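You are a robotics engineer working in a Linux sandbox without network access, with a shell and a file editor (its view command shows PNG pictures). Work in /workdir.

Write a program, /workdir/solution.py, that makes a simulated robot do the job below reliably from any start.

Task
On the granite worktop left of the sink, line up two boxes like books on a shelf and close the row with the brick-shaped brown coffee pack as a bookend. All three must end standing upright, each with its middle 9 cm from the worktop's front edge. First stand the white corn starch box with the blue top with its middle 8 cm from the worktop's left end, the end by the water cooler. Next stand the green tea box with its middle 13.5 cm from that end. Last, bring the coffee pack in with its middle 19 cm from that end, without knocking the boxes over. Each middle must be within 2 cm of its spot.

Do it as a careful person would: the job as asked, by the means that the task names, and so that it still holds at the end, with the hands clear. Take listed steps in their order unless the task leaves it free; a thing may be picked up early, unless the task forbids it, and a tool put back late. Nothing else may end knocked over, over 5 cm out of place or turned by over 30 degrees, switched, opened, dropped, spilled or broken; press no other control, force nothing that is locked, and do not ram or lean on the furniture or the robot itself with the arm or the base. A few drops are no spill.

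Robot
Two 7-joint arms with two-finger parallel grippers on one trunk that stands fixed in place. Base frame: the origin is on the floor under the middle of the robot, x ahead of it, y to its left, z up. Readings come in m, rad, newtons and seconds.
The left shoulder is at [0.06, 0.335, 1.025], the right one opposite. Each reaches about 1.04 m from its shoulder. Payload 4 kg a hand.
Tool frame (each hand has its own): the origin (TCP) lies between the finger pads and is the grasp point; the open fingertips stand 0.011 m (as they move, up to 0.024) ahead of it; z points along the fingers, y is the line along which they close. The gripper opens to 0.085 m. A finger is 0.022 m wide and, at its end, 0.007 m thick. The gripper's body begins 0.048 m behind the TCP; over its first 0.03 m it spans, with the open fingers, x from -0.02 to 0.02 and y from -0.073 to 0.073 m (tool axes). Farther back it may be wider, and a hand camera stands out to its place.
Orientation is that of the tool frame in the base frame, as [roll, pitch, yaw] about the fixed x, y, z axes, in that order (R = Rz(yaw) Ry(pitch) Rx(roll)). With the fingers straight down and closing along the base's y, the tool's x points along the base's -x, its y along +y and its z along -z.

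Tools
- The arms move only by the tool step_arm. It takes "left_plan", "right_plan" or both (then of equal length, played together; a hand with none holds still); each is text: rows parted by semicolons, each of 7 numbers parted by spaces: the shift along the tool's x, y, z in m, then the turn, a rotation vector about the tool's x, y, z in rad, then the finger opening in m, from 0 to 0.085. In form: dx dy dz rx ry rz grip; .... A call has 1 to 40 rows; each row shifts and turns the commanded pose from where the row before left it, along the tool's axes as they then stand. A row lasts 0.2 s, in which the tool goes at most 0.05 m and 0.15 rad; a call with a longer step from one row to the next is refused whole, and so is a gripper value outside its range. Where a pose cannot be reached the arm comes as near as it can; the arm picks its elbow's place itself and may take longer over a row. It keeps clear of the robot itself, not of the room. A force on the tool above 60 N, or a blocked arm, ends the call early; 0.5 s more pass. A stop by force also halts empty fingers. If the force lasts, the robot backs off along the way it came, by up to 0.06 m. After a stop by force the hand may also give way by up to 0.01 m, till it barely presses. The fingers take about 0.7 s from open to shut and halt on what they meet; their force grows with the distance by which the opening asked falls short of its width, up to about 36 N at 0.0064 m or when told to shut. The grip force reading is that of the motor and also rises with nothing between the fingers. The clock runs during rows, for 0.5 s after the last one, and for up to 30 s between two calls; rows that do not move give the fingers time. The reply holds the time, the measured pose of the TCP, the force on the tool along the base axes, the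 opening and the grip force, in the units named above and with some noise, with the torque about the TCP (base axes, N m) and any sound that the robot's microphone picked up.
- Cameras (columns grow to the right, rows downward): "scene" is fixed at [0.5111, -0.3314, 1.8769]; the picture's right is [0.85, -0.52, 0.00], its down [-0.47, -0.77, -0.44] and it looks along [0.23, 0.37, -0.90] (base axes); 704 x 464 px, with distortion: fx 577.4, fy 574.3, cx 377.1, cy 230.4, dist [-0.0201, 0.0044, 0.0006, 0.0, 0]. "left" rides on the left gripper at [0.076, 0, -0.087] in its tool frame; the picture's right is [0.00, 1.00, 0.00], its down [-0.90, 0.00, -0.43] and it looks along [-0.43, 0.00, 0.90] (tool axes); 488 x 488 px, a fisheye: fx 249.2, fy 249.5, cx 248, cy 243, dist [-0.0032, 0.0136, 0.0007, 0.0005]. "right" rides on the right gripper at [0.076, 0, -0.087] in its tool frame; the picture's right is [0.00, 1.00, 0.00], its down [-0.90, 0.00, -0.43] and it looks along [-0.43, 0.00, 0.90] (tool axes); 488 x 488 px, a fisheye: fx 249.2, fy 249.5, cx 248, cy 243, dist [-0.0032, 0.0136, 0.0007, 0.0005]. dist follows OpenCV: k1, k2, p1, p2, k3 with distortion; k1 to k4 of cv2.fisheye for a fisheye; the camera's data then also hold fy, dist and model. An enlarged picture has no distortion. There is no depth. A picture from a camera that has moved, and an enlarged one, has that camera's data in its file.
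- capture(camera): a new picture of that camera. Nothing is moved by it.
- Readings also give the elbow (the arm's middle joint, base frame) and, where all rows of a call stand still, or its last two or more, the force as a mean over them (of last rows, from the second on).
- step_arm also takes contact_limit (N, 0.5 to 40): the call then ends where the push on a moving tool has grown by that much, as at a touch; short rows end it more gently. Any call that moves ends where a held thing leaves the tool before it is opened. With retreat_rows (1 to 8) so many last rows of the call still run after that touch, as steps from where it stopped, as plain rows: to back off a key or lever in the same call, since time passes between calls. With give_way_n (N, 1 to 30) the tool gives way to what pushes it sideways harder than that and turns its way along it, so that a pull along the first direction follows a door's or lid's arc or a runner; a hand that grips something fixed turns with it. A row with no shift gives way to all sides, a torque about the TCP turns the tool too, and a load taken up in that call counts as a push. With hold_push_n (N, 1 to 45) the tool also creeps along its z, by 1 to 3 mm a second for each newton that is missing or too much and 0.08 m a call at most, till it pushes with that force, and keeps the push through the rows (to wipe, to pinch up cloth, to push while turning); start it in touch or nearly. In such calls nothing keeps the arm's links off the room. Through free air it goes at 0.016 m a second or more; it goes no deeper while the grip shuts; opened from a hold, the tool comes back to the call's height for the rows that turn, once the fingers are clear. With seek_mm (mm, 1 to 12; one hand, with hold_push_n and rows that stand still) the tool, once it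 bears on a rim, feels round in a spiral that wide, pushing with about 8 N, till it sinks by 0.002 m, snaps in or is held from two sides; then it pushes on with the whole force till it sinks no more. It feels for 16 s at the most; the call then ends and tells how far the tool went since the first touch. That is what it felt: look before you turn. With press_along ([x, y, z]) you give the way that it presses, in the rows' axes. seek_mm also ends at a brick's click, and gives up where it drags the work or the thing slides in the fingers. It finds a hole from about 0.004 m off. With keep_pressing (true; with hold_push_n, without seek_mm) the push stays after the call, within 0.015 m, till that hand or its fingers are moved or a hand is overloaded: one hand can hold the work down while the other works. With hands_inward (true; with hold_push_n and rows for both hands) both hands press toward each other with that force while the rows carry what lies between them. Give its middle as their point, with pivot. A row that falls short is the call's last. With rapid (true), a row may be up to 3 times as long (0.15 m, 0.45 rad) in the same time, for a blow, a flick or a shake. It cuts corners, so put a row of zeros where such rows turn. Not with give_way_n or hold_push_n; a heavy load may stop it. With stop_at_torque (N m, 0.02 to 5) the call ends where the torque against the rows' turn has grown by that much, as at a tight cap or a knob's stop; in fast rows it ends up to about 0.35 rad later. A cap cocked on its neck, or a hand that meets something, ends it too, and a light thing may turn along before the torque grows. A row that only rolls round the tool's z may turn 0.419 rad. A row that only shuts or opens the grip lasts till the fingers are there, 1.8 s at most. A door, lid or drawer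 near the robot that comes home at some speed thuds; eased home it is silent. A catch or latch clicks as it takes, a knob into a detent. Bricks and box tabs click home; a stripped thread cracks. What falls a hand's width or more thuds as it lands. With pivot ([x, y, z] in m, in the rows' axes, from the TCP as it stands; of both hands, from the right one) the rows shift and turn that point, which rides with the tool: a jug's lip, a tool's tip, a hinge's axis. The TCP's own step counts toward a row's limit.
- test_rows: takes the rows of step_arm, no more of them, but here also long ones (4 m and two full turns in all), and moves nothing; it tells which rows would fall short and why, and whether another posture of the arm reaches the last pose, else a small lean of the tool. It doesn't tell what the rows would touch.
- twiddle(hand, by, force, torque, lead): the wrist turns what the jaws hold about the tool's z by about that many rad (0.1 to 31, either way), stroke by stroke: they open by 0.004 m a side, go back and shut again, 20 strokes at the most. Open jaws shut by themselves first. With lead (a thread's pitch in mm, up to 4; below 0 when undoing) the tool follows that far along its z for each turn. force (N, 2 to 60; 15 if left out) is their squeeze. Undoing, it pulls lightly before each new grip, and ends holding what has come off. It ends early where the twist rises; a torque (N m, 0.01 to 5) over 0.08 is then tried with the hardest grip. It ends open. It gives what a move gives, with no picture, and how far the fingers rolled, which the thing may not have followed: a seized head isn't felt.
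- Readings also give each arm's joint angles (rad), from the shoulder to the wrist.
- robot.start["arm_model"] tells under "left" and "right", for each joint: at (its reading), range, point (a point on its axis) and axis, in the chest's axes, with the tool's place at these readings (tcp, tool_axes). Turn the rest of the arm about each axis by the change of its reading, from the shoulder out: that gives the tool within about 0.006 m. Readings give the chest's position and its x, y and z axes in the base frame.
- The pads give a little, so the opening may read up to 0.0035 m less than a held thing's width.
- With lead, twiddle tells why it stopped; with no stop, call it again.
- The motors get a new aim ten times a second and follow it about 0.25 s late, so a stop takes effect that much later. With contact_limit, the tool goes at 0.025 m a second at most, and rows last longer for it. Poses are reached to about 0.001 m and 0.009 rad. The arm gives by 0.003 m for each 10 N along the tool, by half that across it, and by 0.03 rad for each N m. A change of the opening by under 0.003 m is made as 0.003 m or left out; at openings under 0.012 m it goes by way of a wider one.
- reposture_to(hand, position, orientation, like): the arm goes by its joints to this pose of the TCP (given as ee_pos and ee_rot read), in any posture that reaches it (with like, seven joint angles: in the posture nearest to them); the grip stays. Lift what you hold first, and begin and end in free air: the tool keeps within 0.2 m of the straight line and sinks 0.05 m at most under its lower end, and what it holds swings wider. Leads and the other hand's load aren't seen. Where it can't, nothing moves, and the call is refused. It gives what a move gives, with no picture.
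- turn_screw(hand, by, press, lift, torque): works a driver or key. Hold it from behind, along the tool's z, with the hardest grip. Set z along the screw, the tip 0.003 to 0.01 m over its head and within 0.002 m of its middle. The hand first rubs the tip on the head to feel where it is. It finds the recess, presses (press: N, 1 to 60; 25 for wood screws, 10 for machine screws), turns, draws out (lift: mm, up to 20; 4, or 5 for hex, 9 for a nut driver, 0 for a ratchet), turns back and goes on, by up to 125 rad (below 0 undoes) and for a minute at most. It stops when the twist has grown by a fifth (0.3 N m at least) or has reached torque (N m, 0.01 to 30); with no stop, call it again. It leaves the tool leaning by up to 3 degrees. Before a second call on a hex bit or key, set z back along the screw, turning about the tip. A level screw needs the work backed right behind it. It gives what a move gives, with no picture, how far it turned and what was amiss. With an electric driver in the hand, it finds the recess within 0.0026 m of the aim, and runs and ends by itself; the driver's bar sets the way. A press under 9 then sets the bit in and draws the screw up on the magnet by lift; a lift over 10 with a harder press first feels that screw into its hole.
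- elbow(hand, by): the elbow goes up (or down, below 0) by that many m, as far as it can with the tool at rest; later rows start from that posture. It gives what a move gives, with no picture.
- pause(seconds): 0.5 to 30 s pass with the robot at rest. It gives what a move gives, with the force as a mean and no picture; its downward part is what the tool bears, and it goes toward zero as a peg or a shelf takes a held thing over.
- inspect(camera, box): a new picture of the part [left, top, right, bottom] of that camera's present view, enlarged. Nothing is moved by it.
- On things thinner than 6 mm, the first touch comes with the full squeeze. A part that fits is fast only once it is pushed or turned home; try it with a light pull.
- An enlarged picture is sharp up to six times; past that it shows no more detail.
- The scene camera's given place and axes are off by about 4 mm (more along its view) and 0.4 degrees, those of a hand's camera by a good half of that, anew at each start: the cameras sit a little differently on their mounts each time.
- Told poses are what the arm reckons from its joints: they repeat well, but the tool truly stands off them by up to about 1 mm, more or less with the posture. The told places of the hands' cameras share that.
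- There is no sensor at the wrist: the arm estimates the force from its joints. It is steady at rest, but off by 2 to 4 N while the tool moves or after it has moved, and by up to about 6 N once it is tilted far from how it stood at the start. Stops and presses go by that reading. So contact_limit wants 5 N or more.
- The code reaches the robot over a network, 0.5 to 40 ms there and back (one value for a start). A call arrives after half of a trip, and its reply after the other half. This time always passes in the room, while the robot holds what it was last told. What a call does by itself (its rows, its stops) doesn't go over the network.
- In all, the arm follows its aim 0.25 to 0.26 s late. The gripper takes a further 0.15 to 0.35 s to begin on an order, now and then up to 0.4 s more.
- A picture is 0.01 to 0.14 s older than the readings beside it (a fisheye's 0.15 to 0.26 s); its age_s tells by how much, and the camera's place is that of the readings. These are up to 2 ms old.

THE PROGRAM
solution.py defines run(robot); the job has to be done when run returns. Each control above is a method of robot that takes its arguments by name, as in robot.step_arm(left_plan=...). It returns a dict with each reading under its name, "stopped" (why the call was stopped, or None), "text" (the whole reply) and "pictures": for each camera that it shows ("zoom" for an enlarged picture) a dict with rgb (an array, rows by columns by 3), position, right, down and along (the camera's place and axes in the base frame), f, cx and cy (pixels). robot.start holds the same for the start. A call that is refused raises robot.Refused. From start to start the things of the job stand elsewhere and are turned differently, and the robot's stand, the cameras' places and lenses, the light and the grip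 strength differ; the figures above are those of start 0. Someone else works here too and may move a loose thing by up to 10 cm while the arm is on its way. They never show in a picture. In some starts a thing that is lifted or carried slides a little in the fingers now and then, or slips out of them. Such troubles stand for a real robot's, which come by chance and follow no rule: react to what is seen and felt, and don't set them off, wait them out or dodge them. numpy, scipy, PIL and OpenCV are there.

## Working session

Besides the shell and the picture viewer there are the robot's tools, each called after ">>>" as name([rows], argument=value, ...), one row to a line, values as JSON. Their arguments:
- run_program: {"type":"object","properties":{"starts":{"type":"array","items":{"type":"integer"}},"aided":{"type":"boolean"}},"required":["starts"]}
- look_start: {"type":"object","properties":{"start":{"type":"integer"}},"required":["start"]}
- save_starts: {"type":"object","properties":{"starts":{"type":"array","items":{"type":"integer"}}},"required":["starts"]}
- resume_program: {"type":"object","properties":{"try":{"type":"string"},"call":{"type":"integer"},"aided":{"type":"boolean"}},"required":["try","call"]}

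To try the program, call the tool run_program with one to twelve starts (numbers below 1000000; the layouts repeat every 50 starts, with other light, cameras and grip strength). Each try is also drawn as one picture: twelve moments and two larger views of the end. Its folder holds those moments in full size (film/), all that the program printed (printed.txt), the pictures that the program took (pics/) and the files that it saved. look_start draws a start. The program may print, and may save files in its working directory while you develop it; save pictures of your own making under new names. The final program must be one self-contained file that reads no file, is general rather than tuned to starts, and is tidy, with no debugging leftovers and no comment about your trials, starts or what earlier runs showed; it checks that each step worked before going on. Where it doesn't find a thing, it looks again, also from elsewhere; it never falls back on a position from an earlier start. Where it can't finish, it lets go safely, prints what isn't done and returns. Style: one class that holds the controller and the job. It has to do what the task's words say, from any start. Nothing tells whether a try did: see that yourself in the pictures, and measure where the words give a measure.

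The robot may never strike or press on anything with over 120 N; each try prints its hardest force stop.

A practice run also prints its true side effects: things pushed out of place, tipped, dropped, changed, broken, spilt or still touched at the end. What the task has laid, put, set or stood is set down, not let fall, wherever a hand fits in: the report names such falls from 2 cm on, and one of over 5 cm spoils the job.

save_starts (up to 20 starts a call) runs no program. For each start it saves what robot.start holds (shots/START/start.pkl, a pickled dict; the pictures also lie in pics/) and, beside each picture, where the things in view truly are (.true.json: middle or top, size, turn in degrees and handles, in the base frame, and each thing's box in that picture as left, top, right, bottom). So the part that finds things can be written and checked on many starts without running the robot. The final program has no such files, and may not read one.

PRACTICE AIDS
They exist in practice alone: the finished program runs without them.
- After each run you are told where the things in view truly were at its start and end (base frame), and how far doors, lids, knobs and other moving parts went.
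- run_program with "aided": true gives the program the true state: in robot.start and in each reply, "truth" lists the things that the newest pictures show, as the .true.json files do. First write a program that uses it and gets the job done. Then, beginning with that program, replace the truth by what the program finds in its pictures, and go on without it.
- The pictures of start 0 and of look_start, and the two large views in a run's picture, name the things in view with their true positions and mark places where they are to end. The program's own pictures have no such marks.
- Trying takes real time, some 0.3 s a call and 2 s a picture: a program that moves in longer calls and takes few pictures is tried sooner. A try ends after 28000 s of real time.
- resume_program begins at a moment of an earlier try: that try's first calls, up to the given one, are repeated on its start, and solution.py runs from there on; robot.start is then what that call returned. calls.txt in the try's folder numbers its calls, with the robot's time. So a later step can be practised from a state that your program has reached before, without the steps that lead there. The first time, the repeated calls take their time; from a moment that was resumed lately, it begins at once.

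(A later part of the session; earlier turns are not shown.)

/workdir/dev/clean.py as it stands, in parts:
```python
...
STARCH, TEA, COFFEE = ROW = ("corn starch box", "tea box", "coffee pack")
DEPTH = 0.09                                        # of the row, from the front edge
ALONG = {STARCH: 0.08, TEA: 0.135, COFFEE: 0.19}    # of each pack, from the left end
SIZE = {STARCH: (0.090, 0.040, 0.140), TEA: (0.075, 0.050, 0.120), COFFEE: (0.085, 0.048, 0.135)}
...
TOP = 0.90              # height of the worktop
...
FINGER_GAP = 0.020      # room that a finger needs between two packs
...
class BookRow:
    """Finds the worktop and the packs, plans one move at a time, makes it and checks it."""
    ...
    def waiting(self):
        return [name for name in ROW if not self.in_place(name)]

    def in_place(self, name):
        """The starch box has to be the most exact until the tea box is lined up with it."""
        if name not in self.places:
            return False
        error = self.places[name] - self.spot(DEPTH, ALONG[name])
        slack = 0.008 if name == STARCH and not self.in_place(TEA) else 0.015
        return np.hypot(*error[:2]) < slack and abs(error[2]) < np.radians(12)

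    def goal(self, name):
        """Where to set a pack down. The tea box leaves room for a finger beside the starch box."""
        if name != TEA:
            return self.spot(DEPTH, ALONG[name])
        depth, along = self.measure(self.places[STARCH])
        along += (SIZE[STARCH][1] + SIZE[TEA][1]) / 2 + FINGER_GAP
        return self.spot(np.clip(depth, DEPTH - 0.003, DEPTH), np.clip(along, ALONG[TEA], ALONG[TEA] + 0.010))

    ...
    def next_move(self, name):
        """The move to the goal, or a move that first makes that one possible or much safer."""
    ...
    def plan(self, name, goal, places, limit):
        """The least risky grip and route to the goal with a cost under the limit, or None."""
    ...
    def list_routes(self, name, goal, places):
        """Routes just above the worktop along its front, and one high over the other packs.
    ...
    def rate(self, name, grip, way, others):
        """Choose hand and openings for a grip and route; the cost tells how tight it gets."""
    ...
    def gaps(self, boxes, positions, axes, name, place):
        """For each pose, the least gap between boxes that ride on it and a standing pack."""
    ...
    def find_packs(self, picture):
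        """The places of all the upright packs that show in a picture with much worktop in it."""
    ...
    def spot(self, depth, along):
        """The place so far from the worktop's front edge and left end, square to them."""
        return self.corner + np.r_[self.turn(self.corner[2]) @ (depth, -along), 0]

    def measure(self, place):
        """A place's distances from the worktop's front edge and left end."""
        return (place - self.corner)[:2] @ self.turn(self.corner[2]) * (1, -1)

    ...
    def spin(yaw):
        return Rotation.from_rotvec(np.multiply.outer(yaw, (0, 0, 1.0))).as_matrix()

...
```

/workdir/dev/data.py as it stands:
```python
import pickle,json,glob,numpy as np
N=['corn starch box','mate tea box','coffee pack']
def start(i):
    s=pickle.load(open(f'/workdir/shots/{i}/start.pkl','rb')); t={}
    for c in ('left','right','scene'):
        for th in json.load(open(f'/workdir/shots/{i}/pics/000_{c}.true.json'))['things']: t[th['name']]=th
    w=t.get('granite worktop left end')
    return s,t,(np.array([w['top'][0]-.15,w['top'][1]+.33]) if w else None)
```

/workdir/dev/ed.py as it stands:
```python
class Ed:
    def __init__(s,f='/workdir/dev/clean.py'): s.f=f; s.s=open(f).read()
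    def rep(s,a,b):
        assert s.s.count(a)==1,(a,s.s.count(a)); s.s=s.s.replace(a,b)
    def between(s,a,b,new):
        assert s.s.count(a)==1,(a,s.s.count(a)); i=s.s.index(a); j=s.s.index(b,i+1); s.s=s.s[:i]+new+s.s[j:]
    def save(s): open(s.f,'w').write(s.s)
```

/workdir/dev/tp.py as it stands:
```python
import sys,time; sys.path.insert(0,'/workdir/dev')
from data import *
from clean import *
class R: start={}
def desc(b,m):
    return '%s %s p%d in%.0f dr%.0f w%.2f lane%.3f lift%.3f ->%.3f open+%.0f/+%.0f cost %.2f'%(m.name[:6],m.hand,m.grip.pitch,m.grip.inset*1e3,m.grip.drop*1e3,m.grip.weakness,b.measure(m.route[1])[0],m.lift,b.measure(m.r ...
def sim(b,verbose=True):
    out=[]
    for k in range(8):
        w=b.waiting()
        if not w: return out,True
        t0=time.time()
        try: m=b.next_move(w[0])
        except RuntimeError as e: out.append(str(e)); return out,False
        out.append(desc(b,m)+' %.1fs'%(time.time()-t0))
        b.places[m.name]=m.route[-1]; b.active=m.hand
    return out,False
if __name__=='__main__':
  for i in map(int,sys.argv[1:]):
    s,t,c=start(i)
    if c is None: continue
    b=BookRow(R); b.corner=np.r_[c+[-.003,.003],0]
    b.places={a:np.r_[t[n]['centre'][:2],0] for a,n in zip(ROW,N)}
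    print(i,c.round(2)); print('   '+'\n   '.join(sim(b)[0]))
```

```bash
cd /workdir && for s in 9 29; do echo == $s; grep -E "CORNER|VIEW|SHIFT|TRUTH|TAKE|STOP|NEAR.*False|REACH" runs/009_start$s/events.txt | cut -c1-220; done
cat > dev/t1.py <<'E'
import sys,pickle; sys.path.insert(0,'/workdir/dev')
from tp import *
for s in (9,29):
    log=pickle.load(open(f'/workdir/runs/009_start{s}/log.pkl','rb'))
    e=log[-1]; b=BookRow(R); b.corner=e['corner']; b.places=dict(e['places'])
    b.granite=e['granite']
    b.places.update({n:p for n,p in b.find_packs(dict(e['pic'],camera=e['cam'],rgb=e['pic']['rgb'].astype(np.float32),position=e['pic']['position']+e['pose'][e['cam']][1]@e['mount'][e['cam']])).items()})
    print(s,b.corner,{n:(b.measure(p).round(4),np.degrees(p[2]-b.corner[2]).round(1)) for n,p in b.places.items()}, b.measure(b.goal(TEA)))
    others={o:p for o,p in b.places.items() if o!=TEA}
    for way in b.list_routes(TEA,b.goal(TEA),b.places):
        print(way.cost, way.length)
        rr=[]
        for g in b.grips[TEA]:
            m=b.rate(TEA,g,way,others)
            if m: rr.append((m.cost,g))
        print(sorted(rr,key=lambda a:a[0])[:3])
E
python dev/t1.py
```

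```text
== 9
  19.9 #9 CORNER [ 0.7282  0.215  -0.005 ] {'left': array([-3. ,  0.6,  4. ]), 'right': array([-0.8, -2. ,  1.6])}
  26.5 #14 VIEW left [('corn s', '+1.8 +2.1 +0.2deg')]
  28.9 #16 VIEW left [('corn s', '+2.4 +0.7 +0.1deg')]
  35.5 #19 VIEW right [('corn s', '+1.6 +0.6 +0.4deg'), ('tea bo', '+3.2 +1.0 +0.3deg'), ('coffee', '+1.4 +2.4 +1.2deg')]
  37.6 #21 VIEW right [('corn s', '+2.3 +0.8 +0.2deg'), ('tea bo', '+2.5 +0.8 -0.1deg'), ('coffee', '+1.4 +3.8 +0.2deg')]
  37.6 #21 SHIFT corn s right p80 in21 dr28 lane0.090 lift0.012 ->0.080 +24/+16 cost 0.77
  54.6 #31 TAKE corn starch box True 0.0397 8.7 asked 0.0365
  56.1 #32 TRUTH corn starch box [0.828, -0.105, 0.97] 0.0 -> [0.828, -0.104, 0.979] -1.0 0
  62.5 #33 TRUTH corn starch box [0.828, -0.104, 0.979] -1.0 -> [0.816, 0.132, 0.977] 0.0 0
  65.5 #35 TRUTH corn starch box [0.816, 0.132, 0.977] 0.0 -> [0.817, 0.132, 0.97] 0.0 0
  65.5 #35 STOP lower stopped in row 12 (right hand): the force on the tool changed by as much as was  [-2.3, -0.6, 4.4] 0.0397 8.3
  74.6 #40 VIEW right [('corn s', '+0.9 +1.5 -0.1deg')]
  84.7 #42 VIEW right [('tea bo', '+1.7 +1.7 +0.3deg')]
  84.7 #42 SHIFT tea bo right p50 in18 dr20 lane0.090 lift0.012 ->0.220 +24/+16 cost 0.95
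 105.7 #52 TAKE tea box True 0.0496 8.7 asked 0.0465
 107.2 #53 TRUTH tea box [0.912, -0.23, 0.96] 0.0 -> [0.913, -0.23, 0.971] 0.0 0
 114.9 #54 TRUTH tea box [0.913, -0.23, 0.971] 0.0 -> [0.817, -0.005, 0.973] 0.0 0
 118.8 #56 TRUTH tea box [0.817, -0.005, 0.973] 0.0 -> [0.817, -0.005, 0.96] 0.0 0
 125.6 #60 VIEW right [('corn s', '+0.8 +0.1 +0.4deg'), ('tea bo', '+2.2 +0.9 -0.0deg')]
== 29
  19.8 #9 CORNER [0.6273 0.2128 0.0042] {'left': array([-2.4, -1.2,  0.8]), 'right': array([ 0.4,  2.6, -1.2])}
  24.8 #13 VIEW right [('corn s', '-0.5 -0.9 +0.4deg'), ('tea bo', '+0.4 -0.7 +1.0deg'), ('coffee', '-1.7 +0.4 +0.1deg')]
  33.6 #15 VIEW right [('corn s', '-0.5 +0.4 +0.3deg'), ('tea bo', '+0.1 +0.8 +0.2deg'), ('coffee', '-1.9 +3.2 +0.3deg')]
  33.6 #15 SHIFT tea bo right p50 in0 dr28 lane0.090 lift0.012 ->0.400 +24/+16 cost 1.30
  54.5 #23 TAKE tea box True 0.0496 8.0 asked 0.0475
  56.0 #24 TRUTH tea box [0.699, -0.152, 0.96] 0.0 -> [0.7, -0.152, 0.97] 0.0 0
  58.3 #25 TRUTH tea box [0.7, -0.152, 0.97] 0.0 -> [0.72, -0.186, 0.97] 0.0 0
  61.6 #27 TRUTH tea box [0.72, -0.186, 0.97] 0.0 -> [0.721, -0.187, 0.96] 0.0 0
  68.4 #31 VIEW right [('corn s', '-0.1 +0.3 +0.9deg'), ('tea bo', '+0.1 +0.5 +0.2deg'), ('coffee', '-1.4 +2.2 -0.0deg')]
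  70.7 #33 VIEW right [('corn s', '-0.1 +0.5 +0.2deg'), ('tea bo', '-0.5 +0.2 +0.6deg'), ('coffee', '-1.5 +3.3 -0.3deg')]
  70.7 #33 SHIFT corn s right p60 in18 dr20 lane0.090 lift0.012 ->0.080 +16/+16 cost 0.75
  83.9 #41 TAKE corn starch box True 0.0396 9.5 asked 0.0375
  85.6 #42 TRUTH corn starch box [0.734, -0.089, 0.97] 0.0 -> [0.733, -0.089, 0.981] 0.0 0
  91.7 #43 TRUTH corn starch box [0.733, -0.089, 0.981] 0.0 -> [0.717, 0.131, 0.982] 0.0 0
  95.5 #45 TRUTH corn starch box [0.717, 0.131, 0.982] 0.0 -> [0.717, 0.132, 0.97] 0.0 0
 101.6 #49 VIEW right [('corn s', '-1.2 +0.2 +0.2deg')]
 109.9 #51 VIEW right [('tea bo', '+0.1 +0.7 +0.1deg'), ('coffee', '-1.9 +2.8 -0.3deg')]
 109.9 #51 SHIFT tea bo right p80 in21 dr28 lane0.090 lift0.012 ->0.220 +16/+16 cost 0.48
 130.1 #59 TAKE tea box True 0.0496 7.7 asked 0.0475
 131.6 #60 TRUTH tea box [0.721, -0.185, 0.96] 0.0 -> [0.722, -0.186, 0.972] 0.0 0
 136.5 #61 TRUTH tea box [0.722, -0.186, 0.972] 0.0 -> [0.72, -0.008, 0.972] 0.0 0
 140.3 #63 TRUTH tea box [0.72, -0.008, 0.972] 0.0 -> [0.72, -0.008, 0.96] 0.0 0
 147.4 #67 VIEW right [('corn s', '-0.7 -1.4 +0.3deg'), ('tea bo', '-0.2 +0.3 -0.1deg')]
9 [ 0.7282275   0.21499999 -0.005     ] {'corn starch box': (array([0.09  , 0.0825]), np.float64(0.7)), 'tea box': (array([0.092 , 0.2186]), np.float64(0.3)), 'coffee pack': (array([0.0509, 0.53  ]), np.float64(0.5))} [0.08999177 0.145     ]
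0.0 0.07567479677492966
[(np.float64(inf), namespace(pitch=90, inset=np.float64(0.003000000000000001), drop=0.028, weakness=np.float64(0.5479999999999999))), (np.float64(inf), namespace(pitch=90, inset=np.float64(0.003000000000000001), drop=0.02, weakness=np.float64(0.5639999999999998))), (np.float64(inf), namespace(pitch=90, inset=np.float64(0.003000000000000001), drop=0.014, weakness=np.float64(0.5759999999999998)))]
0.3 0.1256583348649414
[(np.float64(inf), namespace(pitch=90, inset=np.float64(0.003000000000000001), drop=0.028, weakness=np.float64(0.5479999999999999))), (np.float64(inf), namespace(pitch=90, inset=np.float64(0.003000000000000001), drop=0.02, weakness=np.float64(0.5639999999999998))), (np.float64(inf), namespace(pitch=90, inset=np.float64(0.003000000000000001), drop=0.014, weakness=np.float64(0.5759999999999998)))]
0.6 0.17565833486494137
[(np.float64(inf), namespace(pitch=90, inset=np.float64(0.003000000000000001), drop=0.028, weakness=np.float64(0.5479999999999999))), (np.float64(inf), namespace(pitch=90, inset=np.float64(0.003000000000000001), drop=0.02, weakness=np.float64(0.5639999999999998))), (np.float64(inf), namespace(pitch=90, inset=np.float64(0.003000000000000001), drop=0.014, weakness=np.float64(0.5759999999999998)))]
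8.0 0.07567479677492966
[(np.float64(inf), namespace(pitch=90, inset=np.float64(0.003000000000000001), drop=0.028, weakness=np.float64(0.5479999999999999))), (np.float64(inf), namespace(pitch=90, inset=np.float64(0.003000000000000001), drop=0.02, weakness=np.float64(0.5639999999999998))), (np.float64(inf), namespace(pitch=90, inset=np.float64(0.003000000000000001), drop=0.014, weakness=np.float64(0.5759999999999998)))]
29 [0.62731354 0.21275    0.00416667] {'corn starch box': (array([0.0886, 0.0825]), np.float64(0.0)), 'tea box': (array([0.0926, 0.2209]), np.float64(-0.3)), 'coffee pack': (array([0.113 , 0.4768]), np.float64(0.3))} [0.08864777 0.145     ]
0.0 0.07978170838353059
[(np.float64(inf), namespace(pitch=90, inset=np.float64(0.003000000000000001), drop=0.028, weakness=np.float64(0.5479999999999999))), (np.float64(inf), namespace(pitch=90, inset=np.float64(0.003000000000000001), drop=0.02, weakness=np.float64(0.5639999999999998))), (np.float64(inf), namespace(pitch=90, inset=np.float64(0.003000000000000001), drop=0.014, weakness=np.float64(0.5759999999999998)))]
0.3 0.12707725345593826
[(np.float64(inf), namespace(pitch=90, inset=np.float64(0.003000000000000001), drop=0.028, weakness=np.float64(0.5479999999999999))), (np.float64(inf), namespace(pitch=90, inset=np.float64(0.003000000000000001), drop=0.02, weakness=np.float64(0.5639999999999998))), (np.float64(inf), namespace(pitch=90, inset=np.float64(0.003000000000000001), drop=0.014, weakness=np.float64(0.5759999999999998)))]
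0.6 0.17707725345593817
[(np.float64(inf), namespace(pitch=90, inset=np.float64(0.003000000000000001), drop=0.028, weakness=np.float64(0.5479999999999999))), (np.float64(inf), namespace(pitch=90, inset=np.float64(0.003000000000000001), drop=0.02, weakness=np.float64(0.5639999999999998))), (np.float64(inf), namespace(pitch=90, inset=np.float64(0.003000000000000001), drop=0.014, weakness=np.float64(0.5759999999999998)))]
8.0 0.07978170838353059
[(np.float64(inf), namespace(pitch=90, inset=np.float64(0.003000000000000001), drop=0.028, weakness=np.float64(0.5479999999999999))), (np.float64(inf), namespace(pitch=90, inset=np.float64(0.003000000000000001), drop=0.02, weakness=np.float64(0.5639999999999998))), (np.float64(inf), namespace(pitch=90, inset=np.float64(0.003000000000000001), drop=0.014, weakness=np.float64(0.5759999999999998)))]
```

```bash
cd /workdir && sed -n '/SHIFT corn/,/VIEW/p' runs/009_start9/events.txt | cut -c1-260; echo; sed -n '/SHIFT corn/,/VIEW/p' runs/009_start7/events.txt | cut -c1-260; grep -h CORNER runs/00[789]*/events.txt | cut -c1-60; python - <<'E'
import json,glob
f=sorted(glob.glob('/workdir/shots/9/pics/*scene*.true.json')+glob.glob('/workdir/shots/9/*scene*.true.json'))
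print(f)
for t in json.load(open(f[0])): print(t)
E
```

```text
  37.6 #21 SHIFT corn s right p80 in21 dr28 lane0.090 lift0.012 ->0.080 +24/+16 cost 0.77
  40.2 #22 step r [ 0.8064 -0.1037  1.1205] j [1.169, 1.023, 1.384, 1.625, 0.548, -0.344, -1.504] el [ 0.21 -0.    1.24] F [-3.2, -0.7, 3.1] w 0.0645 0.1
  43.3 #23 step r [ 0.8065 -0.1044  1.0693] j [1.173, 1.171, 1.428, 1.677, 0.422, -0.435, -1.531] el [0.22 0.02 1.18] F [-2.2, -0.1, 3.8] w 0.0645 0.1
  43.3 #24 NEAR corn starch box True
  50.5 #26 step r [ 0.8056 -0.104   1.0141] j [1.168, 1.309, 1.433, 1.71, 0.305, -0.503, -1.539] el [0.23 0.04 1.13] F [-1.9, 0.1, 4.6] w 0.0645 0.1
  50.5 #27 NEAR corn starch box True
  52.4 #29 step r [ 0.8056 -0.1042  1.0142] j [1.168, 1.309, 1.433, 1.71, 0.305, -0.503, -1.539] el [0.23 0.04 1.13] F [-1.8, -0.6, 4.5] w 0.0397 6.6
  53.5 #30 step r [ 0.8056 -0.1041  1.0142] j [1.168, 1.309, 1.433, 1.71, 0.305, -0.503, -1.539] el [0.23 0.04 1.13] F [-1.8, -0.2, 4.3] w 0.0456 0.1
  54.6 #31 step r [ 0.8056 -0.1043  1.0143] j [1.168, 1.307, 1.433, 1.71, 0.305, -0.503, -1.539] el [0.23 0.04 1.13] F [-2.1, -0.5, 4.7] w 0.0397 8.7
  54.6 #31 TAKE corn starch box True 0.0397 8.7 asked 0.0365
  56.1 #32 TRUTH corn starch box [0.828, -0.105, 0.97] 0.0 -> [0.828, -0.104, 0.979] -1.0 0
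  56.1 #32 step r [ 0.8063 -0.1035  1.0237] j [1.171, 1.279, 1.426, 1.7, 0.328, -0.475, -1.534] el [0.23 0.04 1.14] F [-1.5, 0.2, 1.6] w 0.0397 8.9
  62.5 #33 TRUTH corn starch box [0.828, -0.104, 0.979] -1.0 -> [0.816, 0.132, 0.977] 0.0 0
  62.5 #33 step r [0.7936 0.133  1.0241] j [1.271, 1.295, 1.232, 1.107, 0.368, 0.244, -1.576] el [0.19 0.06 1.13] F [-2.1, -1.3, 1.2] w 0.0397 8.8
  62.5 #34 HELD {'name': 'corn starch box', 'centre': [0.816, 0.132, 0.977], 'size': [0.09, 0.04, 0.14], 'yaw': 0.0, 'tilt': 0, 'foot_top_z': [0.906, 1.047]} [0.7936 0.133  1.0241]
  65.5 #35 TRUTH corn starch box [0.816, 0.132, 0.977] 0.0 -> [0.817, 0.132, 0.97] 0.0 0
  65.5 #35 step r [0.7943 0.1328 1.0174] j [1.272, 1.312, 1.243, 1.107, 0.361, 0.237, -1.588] el [0.19 0.06 1.13] F [-2.3, -0.6, 4.4] w 0.0397 8.3
  65.5 #35 STOP lower stopped in row 12 (right hand): the force on the tool changed by as much as was  [-2.3, -0.6, 4.4] 0.0397 8.3
  67.4 #36 step r [0.7943 0.1329 1.0173] j [1.274, 1.316, 1.248, 1.108, 0.36, 0.236, -1.592] el [0.19 0.06 1.12] F [-2.5, -0.6, 8.8] w 0.0397 8.5
  69.3 #37 step r [0.7943 0.1328 1.0171] j [1.274, 1.316, 1.248, 1.108, 0.36, 0.236, -1.592] el [0.19 0.06 1.12] F [-2.3, -0.7, 4.0] w 0.0564 0.0
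  72.9 #38 step r [0.7945 0.133  1.1159] j [1.229, 1.115, 1.129, 1.023, 0.393, 0.344, -1.398] el [0.2  0.02 1.2 ] F [-3.1, -0.3, 3.0] w 0.0564 0.1
  74.6 #39 step r [0.7337 0.1329 1.1297] j [1.037, 0.869, 0.618, 0.745, 0.222, 0.897, -0.873] el [ 0.23 -0.06  1.29] F [-1.2, -0.9, 3.3] w 0.0853 0.0
  74.6 #40 VIEW right [('corn s', '+0.9 +1.5 -0.1deg')]

  40.2 #21 SHIFT corn s left p70 in21 dr20 lane0.090 lift0.012 ->0.080 +16/+16 cost 0.69
  42.3 #22 step l [ 0.7024 -0.1093  1.1202] j [1.011, 0.707, 0.215, 1.262, 1.319, 0.738, -1.765] el [0.21 0.1  1.34] F [0.1, 3.7, 3.3] w 0.0563 0.0
  45.5 #23 step l [ 0.7028 -0.1092  1.0691] j [1.038, 0.766, 0.264, 1.333, 1.415, 0.695, -1.943] el [0.21 0.08 1.33] F [-0.7, 1.1, 2.4] w 0.0563 0.0
  45.5 #24 NEAR corn starch box True
  52.0 #26 step l [ 0.7033 -0.1091  1.0216] j [1.054, 0.831, 0.295, 1.374, 1.492, 0.668, -2.086] el [0.22 0.06 1.31] F [-0.8, 3.5, 5.5] w 0.0563 0.0
  52.0 #27 NEAR corn starch box True
  53.7 #29 step l [ 0.7032 -0.1093  1.0218] j [1.054, 0.831, 0.295, 1.374, 1.492, 0.668, -2.087] el [0.22 0.06 1.31] F [-0.9, 3.2, 5.4] w 0.0397 5.4
  54.8 #30 step l [ 0.7032 -0.1092  1.0218] j [1.054, 0.831, 0.295, 1.374, 1.492, 0.668, -2.087] el [0.22 0.06 1.31] F [-0.6, 3.6, 5.2] w 0.0455 0.1
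  55.8 #31 step l [ 0.7031 -0.1092  1.0219] j [1.054, 0.831, 0.295, 1.374, 1.492, 0.668, -2.089] el [0.22 0.06 1.31] F [-0.9, 4.0, 5.1] w 0.0397 5.9
  56.9 #32 step l [ 0.7041 -0.1096  1.0216] j [1.052, 0.833, 0.295, 1.37, 1.491, 0.667, -2.086] el [0.22 0.06 1.31] F [-1.1, 3.3, 6.7] w 0.0455 0.0
  58.0 #33 step l [ 0.704  -0.1096  1.0217] j [1.052, 0.833, 0.295, 1.372, 1.492, 0.667, -2.087] el [0.22 0.06 1.31] F [-1.1, 3.9, 6.5] w 0.0397 7.9
  58.0 #33 TAKE corn starch box True 0.0397 7.9 asked 0.0355
  59.6 #34 TRUTH corn starch box [0.725, -0.11, 0.97] 0.0 -> [0.724, -0.108, 0.98] 0.0 0
  59.6 #34 step l [ 0.7021 -0.1081  1.0315] j [1.054, 0.813, 0.293, 1.375, 1.485, 0.67, -2.07] el [0.22 0.07 1.31] F [0.8, 3.5, 1.6] w 0.0397 8.3
  66.7 #35 TRUTH corn starch box [0.724, -0.108, 0.98] 0.0 -> [0.76, 0.132, 0.97] 0.0 1
  66.7 #35 step l [0.7442 0.1337 1.0329] j [0.592, 0.586, 0.195, 1.845, 2.424, 0.555, -2.77] el [0.26 0.2  1.37] F [0.4, 0.5, 8.8] w 0.04 8.6
  66.7 #36 HELD {'name': 'corn starch box', 'centre': [0.76, 0.132, 0.97], 'size': [0.09, 0.04, 0.14], 'yaw': 0.0, 'tilt': 1, 'foot_top_z': [0.9, 1.041]} [0.7442 0.1337 1.0329]
  68.8 #37 step l [0.744  0.1332 1.0324] j [0.538, 0.586, 0.115, 1.848, 2.41, 0.59, -2.728] el [0.26 0.22 1.38] F [-0.5, 1.0, 6.8] w 0.0397 8.0
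  68.8 #37 STOP lower stopped in row 8 (left hand): the force on the tool changed by as much as was as [-0.5, 1.0, 6.8] 0.0397 8.0
  71.3 #38 step l [0.7441 0.1328 1.0318] j [0.529, 0.59, 0.103, 1.85, 2.417, 0.6, -2.728] el [0.26 0.22 1.37] F [2.5, 2.4, 5.1] w 0.0397 8.0
  71.3 #38 STOP lower stopped in row 9 (left hand): the force on the tool changed by as much as was as [2.5, 2.4, 5.1] 0.0397 8.0
  72.4 #39 step l [0.745  0.1338 1.0317] j [0.536, 0.586, 0.115, 1.841, 2.393, 0.579, -2.704] el [0.26 0.22 1.37] F [2.1, 3.1, 4.1] w 0.0563 0.0
  75.8 #40 step l [0.7447 0.1333 1.1199] j [0.648, 0.447, 0.269, 1.738, 2.066, 0.375, -2.354] el [0.21 0.22 1.4 ] F [-2.1, 2.3, 3.6] w 0.0563 0.1
  78.2 #41 step l [0.6838 0.1344 1.1302] j [0.517, 0.305, 0.047, 1.648, 0.932, 0.463, -1.175] el [0.17 0.27 1.43] F [0.4, 2.5, 3.3] w 0.0853 0.2
  78.2 #42 VIEW left [('corn s', '+1.7 +1.2 -0.1deg')]
  19.5 #9 CORNER [0.6788 0.3123 0.0024] {'left': array([ 0.8
  19.1 #9 CORNER [ 0.678   0.2635 -0.0028] {'left': array([-
  19.6 #9 CORNER [0.6788 0.3135 0.0024] {'left': array([ 1. 
  19.6 #9 CORNER [0.6798 0.2135 0.    ] {'left': array([-1.2
  19.3 #9 CORNER [0.6285 0.265  0.    ] {'left': array([0.6,
  19.2 #9 CORNER [0.628  0.2645 0.    ] {'left': array([1.8,
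  19.0 #9 CORNER [ 0.6819  0.3115 -0.0028] {'left': array([-
  18.9 #9 CORNER [ 0.7332  0.3108 -0.0089] {'left': array([-
  19.4 #9 CORNER [ 0.6278  0.2645 -0.0021] {'left': array([ 
  19.2 #9 CORNER [ 0.6785  0.2645 -0.0063] {'left': array([-
  19.6 #9 CORNER [0.6785 0.214  0.    ] {'left': array([-1.2
  20.1 #9 CORNER [ 0.7288  0.2633 -0.0086] {'left': array([ 
  19.8 #9 CORNER [0.6273 0.2128 0.0042] {'left': array([-2.4
  19.6 #9 CORNER [0.6264 0.2635 0.0019] {'left': array([1.6,
  19.2 #9 CORNER [ 0.7294  0.313  -0.0041] {'left': array([-
  20.3 #9 CORNER [ 0.6787  0.2147 -0.0046] {'left': array([1
  19.4 #9 CORNER [0.6785 0.2643 0.    ] {'left': array([-3. 
  19.9 #9 CORNER [ 0.7282  0.215  -0.005 ] {'left': array([-
['/workdir/shots/9/pics/000_scene.true.json']
time_s
things
```

```bash
cd /workdir && python - <<'E'
import json,glob
f=sorted(glob.glob('/workdir/shots/9/pics/*scene*.true.json'))
for t in json.load(open(f[0]))['things']: print(t)
E
cat dev/data.py; ls runs/009_start9; cat runs/009_start9/printed.txt
```

```text
{'name': 'corn starch box', 'centre': [0.828, -0.105, 0.97], 'size': [0.09, 0.04, 0.14], 'yaw': 0.0, 'tilt': 0, 'foot_top_z': [0.9, 1.04], 'box': [246, 248, 321, 324]}
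{'name': 'granite worktop left end', 'top': [0.88, -0.12, 0.9], 'size': [0.52, 0.24], 'yaw': -90.0}
{'name': 'mate tea box', 'centre': [0.912, -0.232, 0.96], 'size': [0.075, 0.05, 0.12], 'yaw': 0.0, 'tilt': 0, 'foot_top_z': [0.9, 1.02], 'box': [152, 227, 231, 299]}
{'name': 'coffee pack', 'centre': [0.775, -0.319, 0.967], 'size': [0.085, 0.048, 0.135], 'yaw': 0.0, 'tilt': 0, 'foot_top_z': [0.9, 1.035], 'box': [188, 128, 263, 208]}
import pickle,json,glob,numpy as np
N=['corn starch box','mate tea box','coffee pack']
def start(i):
    s=pickle.load(open(f'/workdir/shots/{i}/start.pkl','rb')); t={}
    for c in ('left','right','scene'):
        for th in json.load(open(f'/workdir/shots/{i}/pics/000_{c}.true.json'))['things']: t[th['name']]=th
    w=t.get('granite worktop left end')
    return s,t,(np.array([w['top'][0]-.15,w['top'][1]+.33]) if w else None)
calls.txt
events.txt
film
film.png
log.pkl
pics
printed.txt
solution.py
Stopped: there is no safe way to move the tea box
Not done: tea box, coffee pack.
corR9 teaR9 t=146
```

```bash
cd /workdir/dev && cp clean.py clean_009.py && python - <<'E'
from ed import Ed
e=Ed()
e.between('    def in_place(self, name):','    def row_holds','''    def in_place(self, name):
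        """A box has to stand more exactly until the next pack has been lined up with it."""
        if name not in self.places:
            return False
        depth, along = self.measure(self.places[name]) - (DEPTH, ALONG[name])
        turn = abs(np.degrees(self.places[name][2] - self.corner[2]))
        if name == COFFEE or self.in_place(ROW[ROW.index(name) + 1]):
            return np.hypot(depth, along) < 0.014 and turn < 12
        return abs(depth) < 0.008 and -0.008 < along < (0.018 if name == TEA else 0.008) and turn < 6

    def goal(self, name, places):
        """Where to set a pack down. The tea box leaves room for a finger beside the starch box."""
        if name != TEA:
            return self.spot(DEPTH, ALONG[name])
        depth, along = self.measure(places[STARCH])
        along += (SIZE[STARCH][1] + SIZE[TEA][1]) / 2 + FINGER_GAP
        return self.spot(np.clip(depth, DEPTH - 0.003, DEPTH), min(along, ALONG[TEA] + 0.014))

''')
e.between('    def next_move(self, name):','    def plan(self','''    def next_move(self, name):
        """The move to the goal, or a move that first makes that one possible or much safer."""
        best = self.plan(name, self.goal(name, self.places), self.places, np.inf)
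        limit = best.cost if best else np.inf
        for other, place in self.list_detours(name) if limit > 2.5 else ():
            first = self.plan(other, place, self.places, limit - 0.5)
            if first is None:
                continue
            places = {**self.places, other: place}
            second = self.plan(name, self.goal(name, places), places, limit - 0.5 - first.cost)
            if second:
                best, limit = first, first.cost + second.cost + 0.5
        if best is None:
            raise RuntimeError(f"there is no safe way to move the {name}")
        return best

    def list_detours(self, name):
        """Set a pack that still waits down somewhere along the front, or put the starch box right."""
        for other, along in product(ROW[ROW.index(name):], np.r_[0.22, 0.23, np.arange(0.24, 0.59, 0.02)]):
            yield other, self.spot(DEPTH, along)
        if name == TEA:
            yield STARCH, self.goal(STARCH, self.places)

''')
e.rep('np.allclose(goal, self.goal(COFFEE))','np.allclose(goal, self.goal(COFFEE, places))')
e.save()
E
cat > fz.py <<'E'
import sys,time; sys.path.insert(0,'/workdir/dev')
from tp import *
from multiprocessing import Pool
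rows=[]
for i in range(30):
    try: s,t,c=start(i)
    except Exception: continue
    if c is None: continue
    rows.append([i,*c]+[x for n in N for x in (t[n]['centre'][0]-c[0],c[1]-t[n]['centre'][1])])
rows=np.array(rows)
if __name__=='__main__':
    np.set_printoptions(suppress=True,linewidth=200)
    print(rows.round(3))
    for r in rows:
        P=r[3:].reshape(3,2); g=[]
        for a,b in ((0,1),(1,2),(0,2)):
            d=np.abs(P[a]-P[b])-(np.array(SIZE[ROW[a]][:2])+SIZE[ROW[b]][:2])/2
            g.append(d.round(3))
        print(int(r[0]),*g)
E
python fz.py; nproc
```

```text
[[ 0.     0.68   0.31   0.138  0.309  0.126  0.404  0.044  0.593]
 [ 1.     0.68   0.26   0.107  0.253  0.188  0.359  0.136  0.493]
 [ 2.     0.68   0.21   0.057  0.34   0.192  0.408  0.157  0.485]
 [ 3.     0.63   0.26   0.141  0.26   0.125  0.378  0.128  0.545]
 [ 4.     0.63   0.26   0.156  0.272  0.214  0.397  0.219  0.578]
 [ 5.     0.68   0.31   0.119  0.282  0.119  0.382  0.232  0.489]
 [ 6.     0.73   0.31   0.048  0.244  0.048  0.383  0.147  0.444]
 [ 7.     0.68   0.21   0.045  0.32   0.047  0.414  0.2    0.459]
 [ 8.     0.68   0.26   0.032  0.347  0.115  0.409  0.053  0.577]
 [ 9.     0.73   0.21   0.098  0.315  0.182  0.442  0.045  0.529]
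 [10.     0.63   0.26   0.221  0.241  0.134  0.384  0.232  0.515]
 [11.     0.68   0.26   0.121  0.262  0.094  0.405  0.028  0.544]
 [12.     0.63   0.31   0.053  0.297  0.201  0.439  0.192  0.557]
 [13.     0.68   0.26   0.066  0.287  0.048  0.428  0.234  0.489]
 [14.     0.63   0.26   0.058  0.304  0.18   0.407  0.099  0.531]
 [15.     0.68   0.26   0.128  0.339  0.167  0.398  0.179  0.464]
 [16.     0.73   0.21   0.062  0.303  0.03   0.38   0.134  0.561]
 [17.     0.68   0.26   0.16   0.305  0.197  0.459  0.032  0.58 ]
 [18.     0.68   0.21   0.17   0.246  0.181  0.349  0.16   0.477]
 [20.     0.73   0.26   0.132  0.273  0.178  0.38   0.235  0.572]
 [21.     0.63   0.26   0.046  0.265  0.034  0.388  0.111  0.563]
 [22.     0.68   0.21   0.028  0.253  0.034  0.341  0.058  0.452]
 [23.     0.68   0.26   0.058  0.288  0.135  0.395  0.122  0.544]
 [24.     0.68   0.21   0.22   0.241  0.093  0.408  0.159  0.48 ]
 [25.     0.73   0.26   0.187  0.276  0.125  0.4    0.242  0.417]
 [26.     0.63   0.31   0.08   0.226  0.024  0.39   0.145  0.498]
 [27.     0.68   0.26   0.048  0.231  0.153  0.354  0.113  0.453]
 [28.     0.68   0.31   0.143  0.273  0.051  0.366  0.188  0.522]
 [29.     0.63   0.21   0.104  0.299  0.069  0.362  0.114  0.477]]
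0 [-0.071  0.05 ] [0.002 0.14 ] [0.006 0.24 ]
1 [-0.002  0.061] [-0.028  0.085] [-0.059  0.196]
2 [0.053 0.023] [-0.045  0.028] [0.012 0.101]
3 [-0.066  0.073] [-0.077  0.118] [-0.074  0.241]
4 [-0.025  0.08 ] [-0.075  0.132] [-0.025  0.262]
5 [-0.082  0.055] [0.033 0.058] [0.025 0.163]
6 [-0.082  0.094] [0.019 0.012] [0.011 0.156]
7 [-0.08   0.049] [ 0.073 -0.004] [0.068 0.095]
8 [0.001 0.017] [-0.018  0.119] [-0.066  0.186]
9 [0.002 0.082] [0.057 0.038] [-0.035  0.17 ]
10 [0.004 0.098] [0.018 0.082] [-0.076  0.23 ]
11 [-0.055  0.098] [-0.014  0.09 ] [0.006 0.238]
12 [0.065 0.097] [-0.071  0.069] [0.051 0.216]
13 [-0.064  0.096] [0.106 0.012] [0.081 0.158]
14 [0.04  0.058] [0.001 0.075] [-0.046  0.183]
15 [-0.044  0.014] [-0.068  0.017] [-0.037  0.081]
16 [-0.05   0.032] [0.024 0.132] [-0.016  0.214]
17 [-0.045  0.109] [0.085 0.072] [0.041 0.231]
18 [-0.071  0.058] [-0.059  0.079] [-0.077  0.187]
20 [-0.036  0.062] [-0.023  0.143] [0.015 0.255]
21 [-0.07   0.078] [-0.003  0.126] [-0.023  0.254]
22 [-0.076  0.043] [-0.056  0.062] [-0.057  0.155]
23 [-0.006  0.062] [-0.067  0.1  ] [-0.023  0.212]
24 [0.045 0.122] [-0.014  0.023] [-0.026  0.195]
25 [-0.02   0.079] [ 0.037 -0.032] [-0.033  0.097]
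26 [-0.027  0.119] [0.041 0.059] [-0.022  0.228]
27 [0.022 0.078] [-0.04  0.05] [-0.022  0.178]
28 [0.009 0.048] [0.057 0.107] [-0.042  0.205]
29 [-0.047  0.018] [-0.035  0.066] [-0.077  0.134]
2
```

```bash
cd /workdir/dev && cat clean.py tail.py > ../solution.py && cat > fz2.py <<'E'
import sys,time,pickle; sys.path.insert(0,'/workdir/dev')
from tp import *
def gap(b,n,p,o,q):
    l,w,h=SIZE[n]; body=np.array([[[-l/2,-w/2,0],[l/2,w/2,h]]])
    return b.gaps(body,np.array([[p[0],p[1],TOP]]),b.spin(np.array([p[2]])),o,q)[0]
def layout(b,rng):
    b.corner=np.r_[rng.choice([.63,.68,.73])-.0015,rng.choice([.21,.26,.31])+.0035,rng.normal()*.004]
    while True:
        P={n:b.spot(rng.uniform(.024,.245),rng.uniform(*v)) for n,v in zip(ROW,((.22,.35),(.33,.47),(.41,.6)))}
        for p in P.values(): p[2]=rng.normal()*.008
        if min(gap(b,a,P[a],c,P[c]) for a,c in ((STARCH,TEA),(TEA,COFFEE),(STARCH,COFFEE)))>0.012: return P
def disturb(b,rng,n):
    for _ in range(100):
        a=rng.uniform(0,6.28); p=b.places[n]+np.r_[rng.uniform(.04,.1)*np.array([np.cos(a),np.sin(a)]),rng.normal()*YAW]
        u,v=b.measure(p)
        if .03<u<.26 and .03<v<.6 and np.hypot(u-.25,v-.11)>.14 and all(gap(b,n,p,o,b.places[o])>.008 for o in ROW if o!=n):
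            b.places[n]=p; return
b=BookRow(R); mode=sys.argv[1]; YAW=float(sys.argv[4]) if len(sys.argv)>4 else 0
for seed in range(int(sys.argv[2]),int(sys.argv[3])):
    rng=np.random.default_rng(seed); b.places=layout(b,rng); b.active='left'; out=[]; ok=False
    when=rng.integers(0,4) if mode=='d' else -1; tmax=0; cmax=0
    for k in range(12):
        w=b.waiting()
        if not w: ok=True; break
        if k==when:
            disturb(b,rng,w[0] if rng.random()<.7 else ROW[rng.integers(3)]); out.append('DISTURB'); w=b.waiting()
        out.append('  '+str({n[:3]:(*b.measure(p).round(3).tolist(),round(np.degrees(p[2]))) for n,p in b.places.items()}))
        t0=time.time()
        try: m=b.next_move(w[0])
        except RuntimeError as e: out.append(str(e)); break
        tmax=max(tmax,time.time()-t0); cmax=max(cmax,m.cost); out.append(desc(b,m))
        b.places[m.name]=m.route[-1]+rng.normal(size=3)*[.002,.002,.008]; b.active=m.hand
        if m.closing: 
            u,v=b.measure(b.places[TEA]); b.places[TEA]=b.spot(u,min(v,.135))
    print(seed,'OK' if ok else 'FAIL',b.corner.round(2),'moves',k,'cmax %.1f tmax %.0f'%(cmax,tmax),flush=True)
    if not ok or cmax>5 or k>8: print('    '+'\n    '.join(out),flush=True)
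E
(OMP_NUM_THREADS=1 nohup python fz2.py n 0 150 > fz_n.txt 2>&1 &) ; (OMP_NUM_THREADS=1 nohup python fz2.py d 200 350 > fz_d.txt 2>&1 &); sleep 1; echo started
```

```text
started
```

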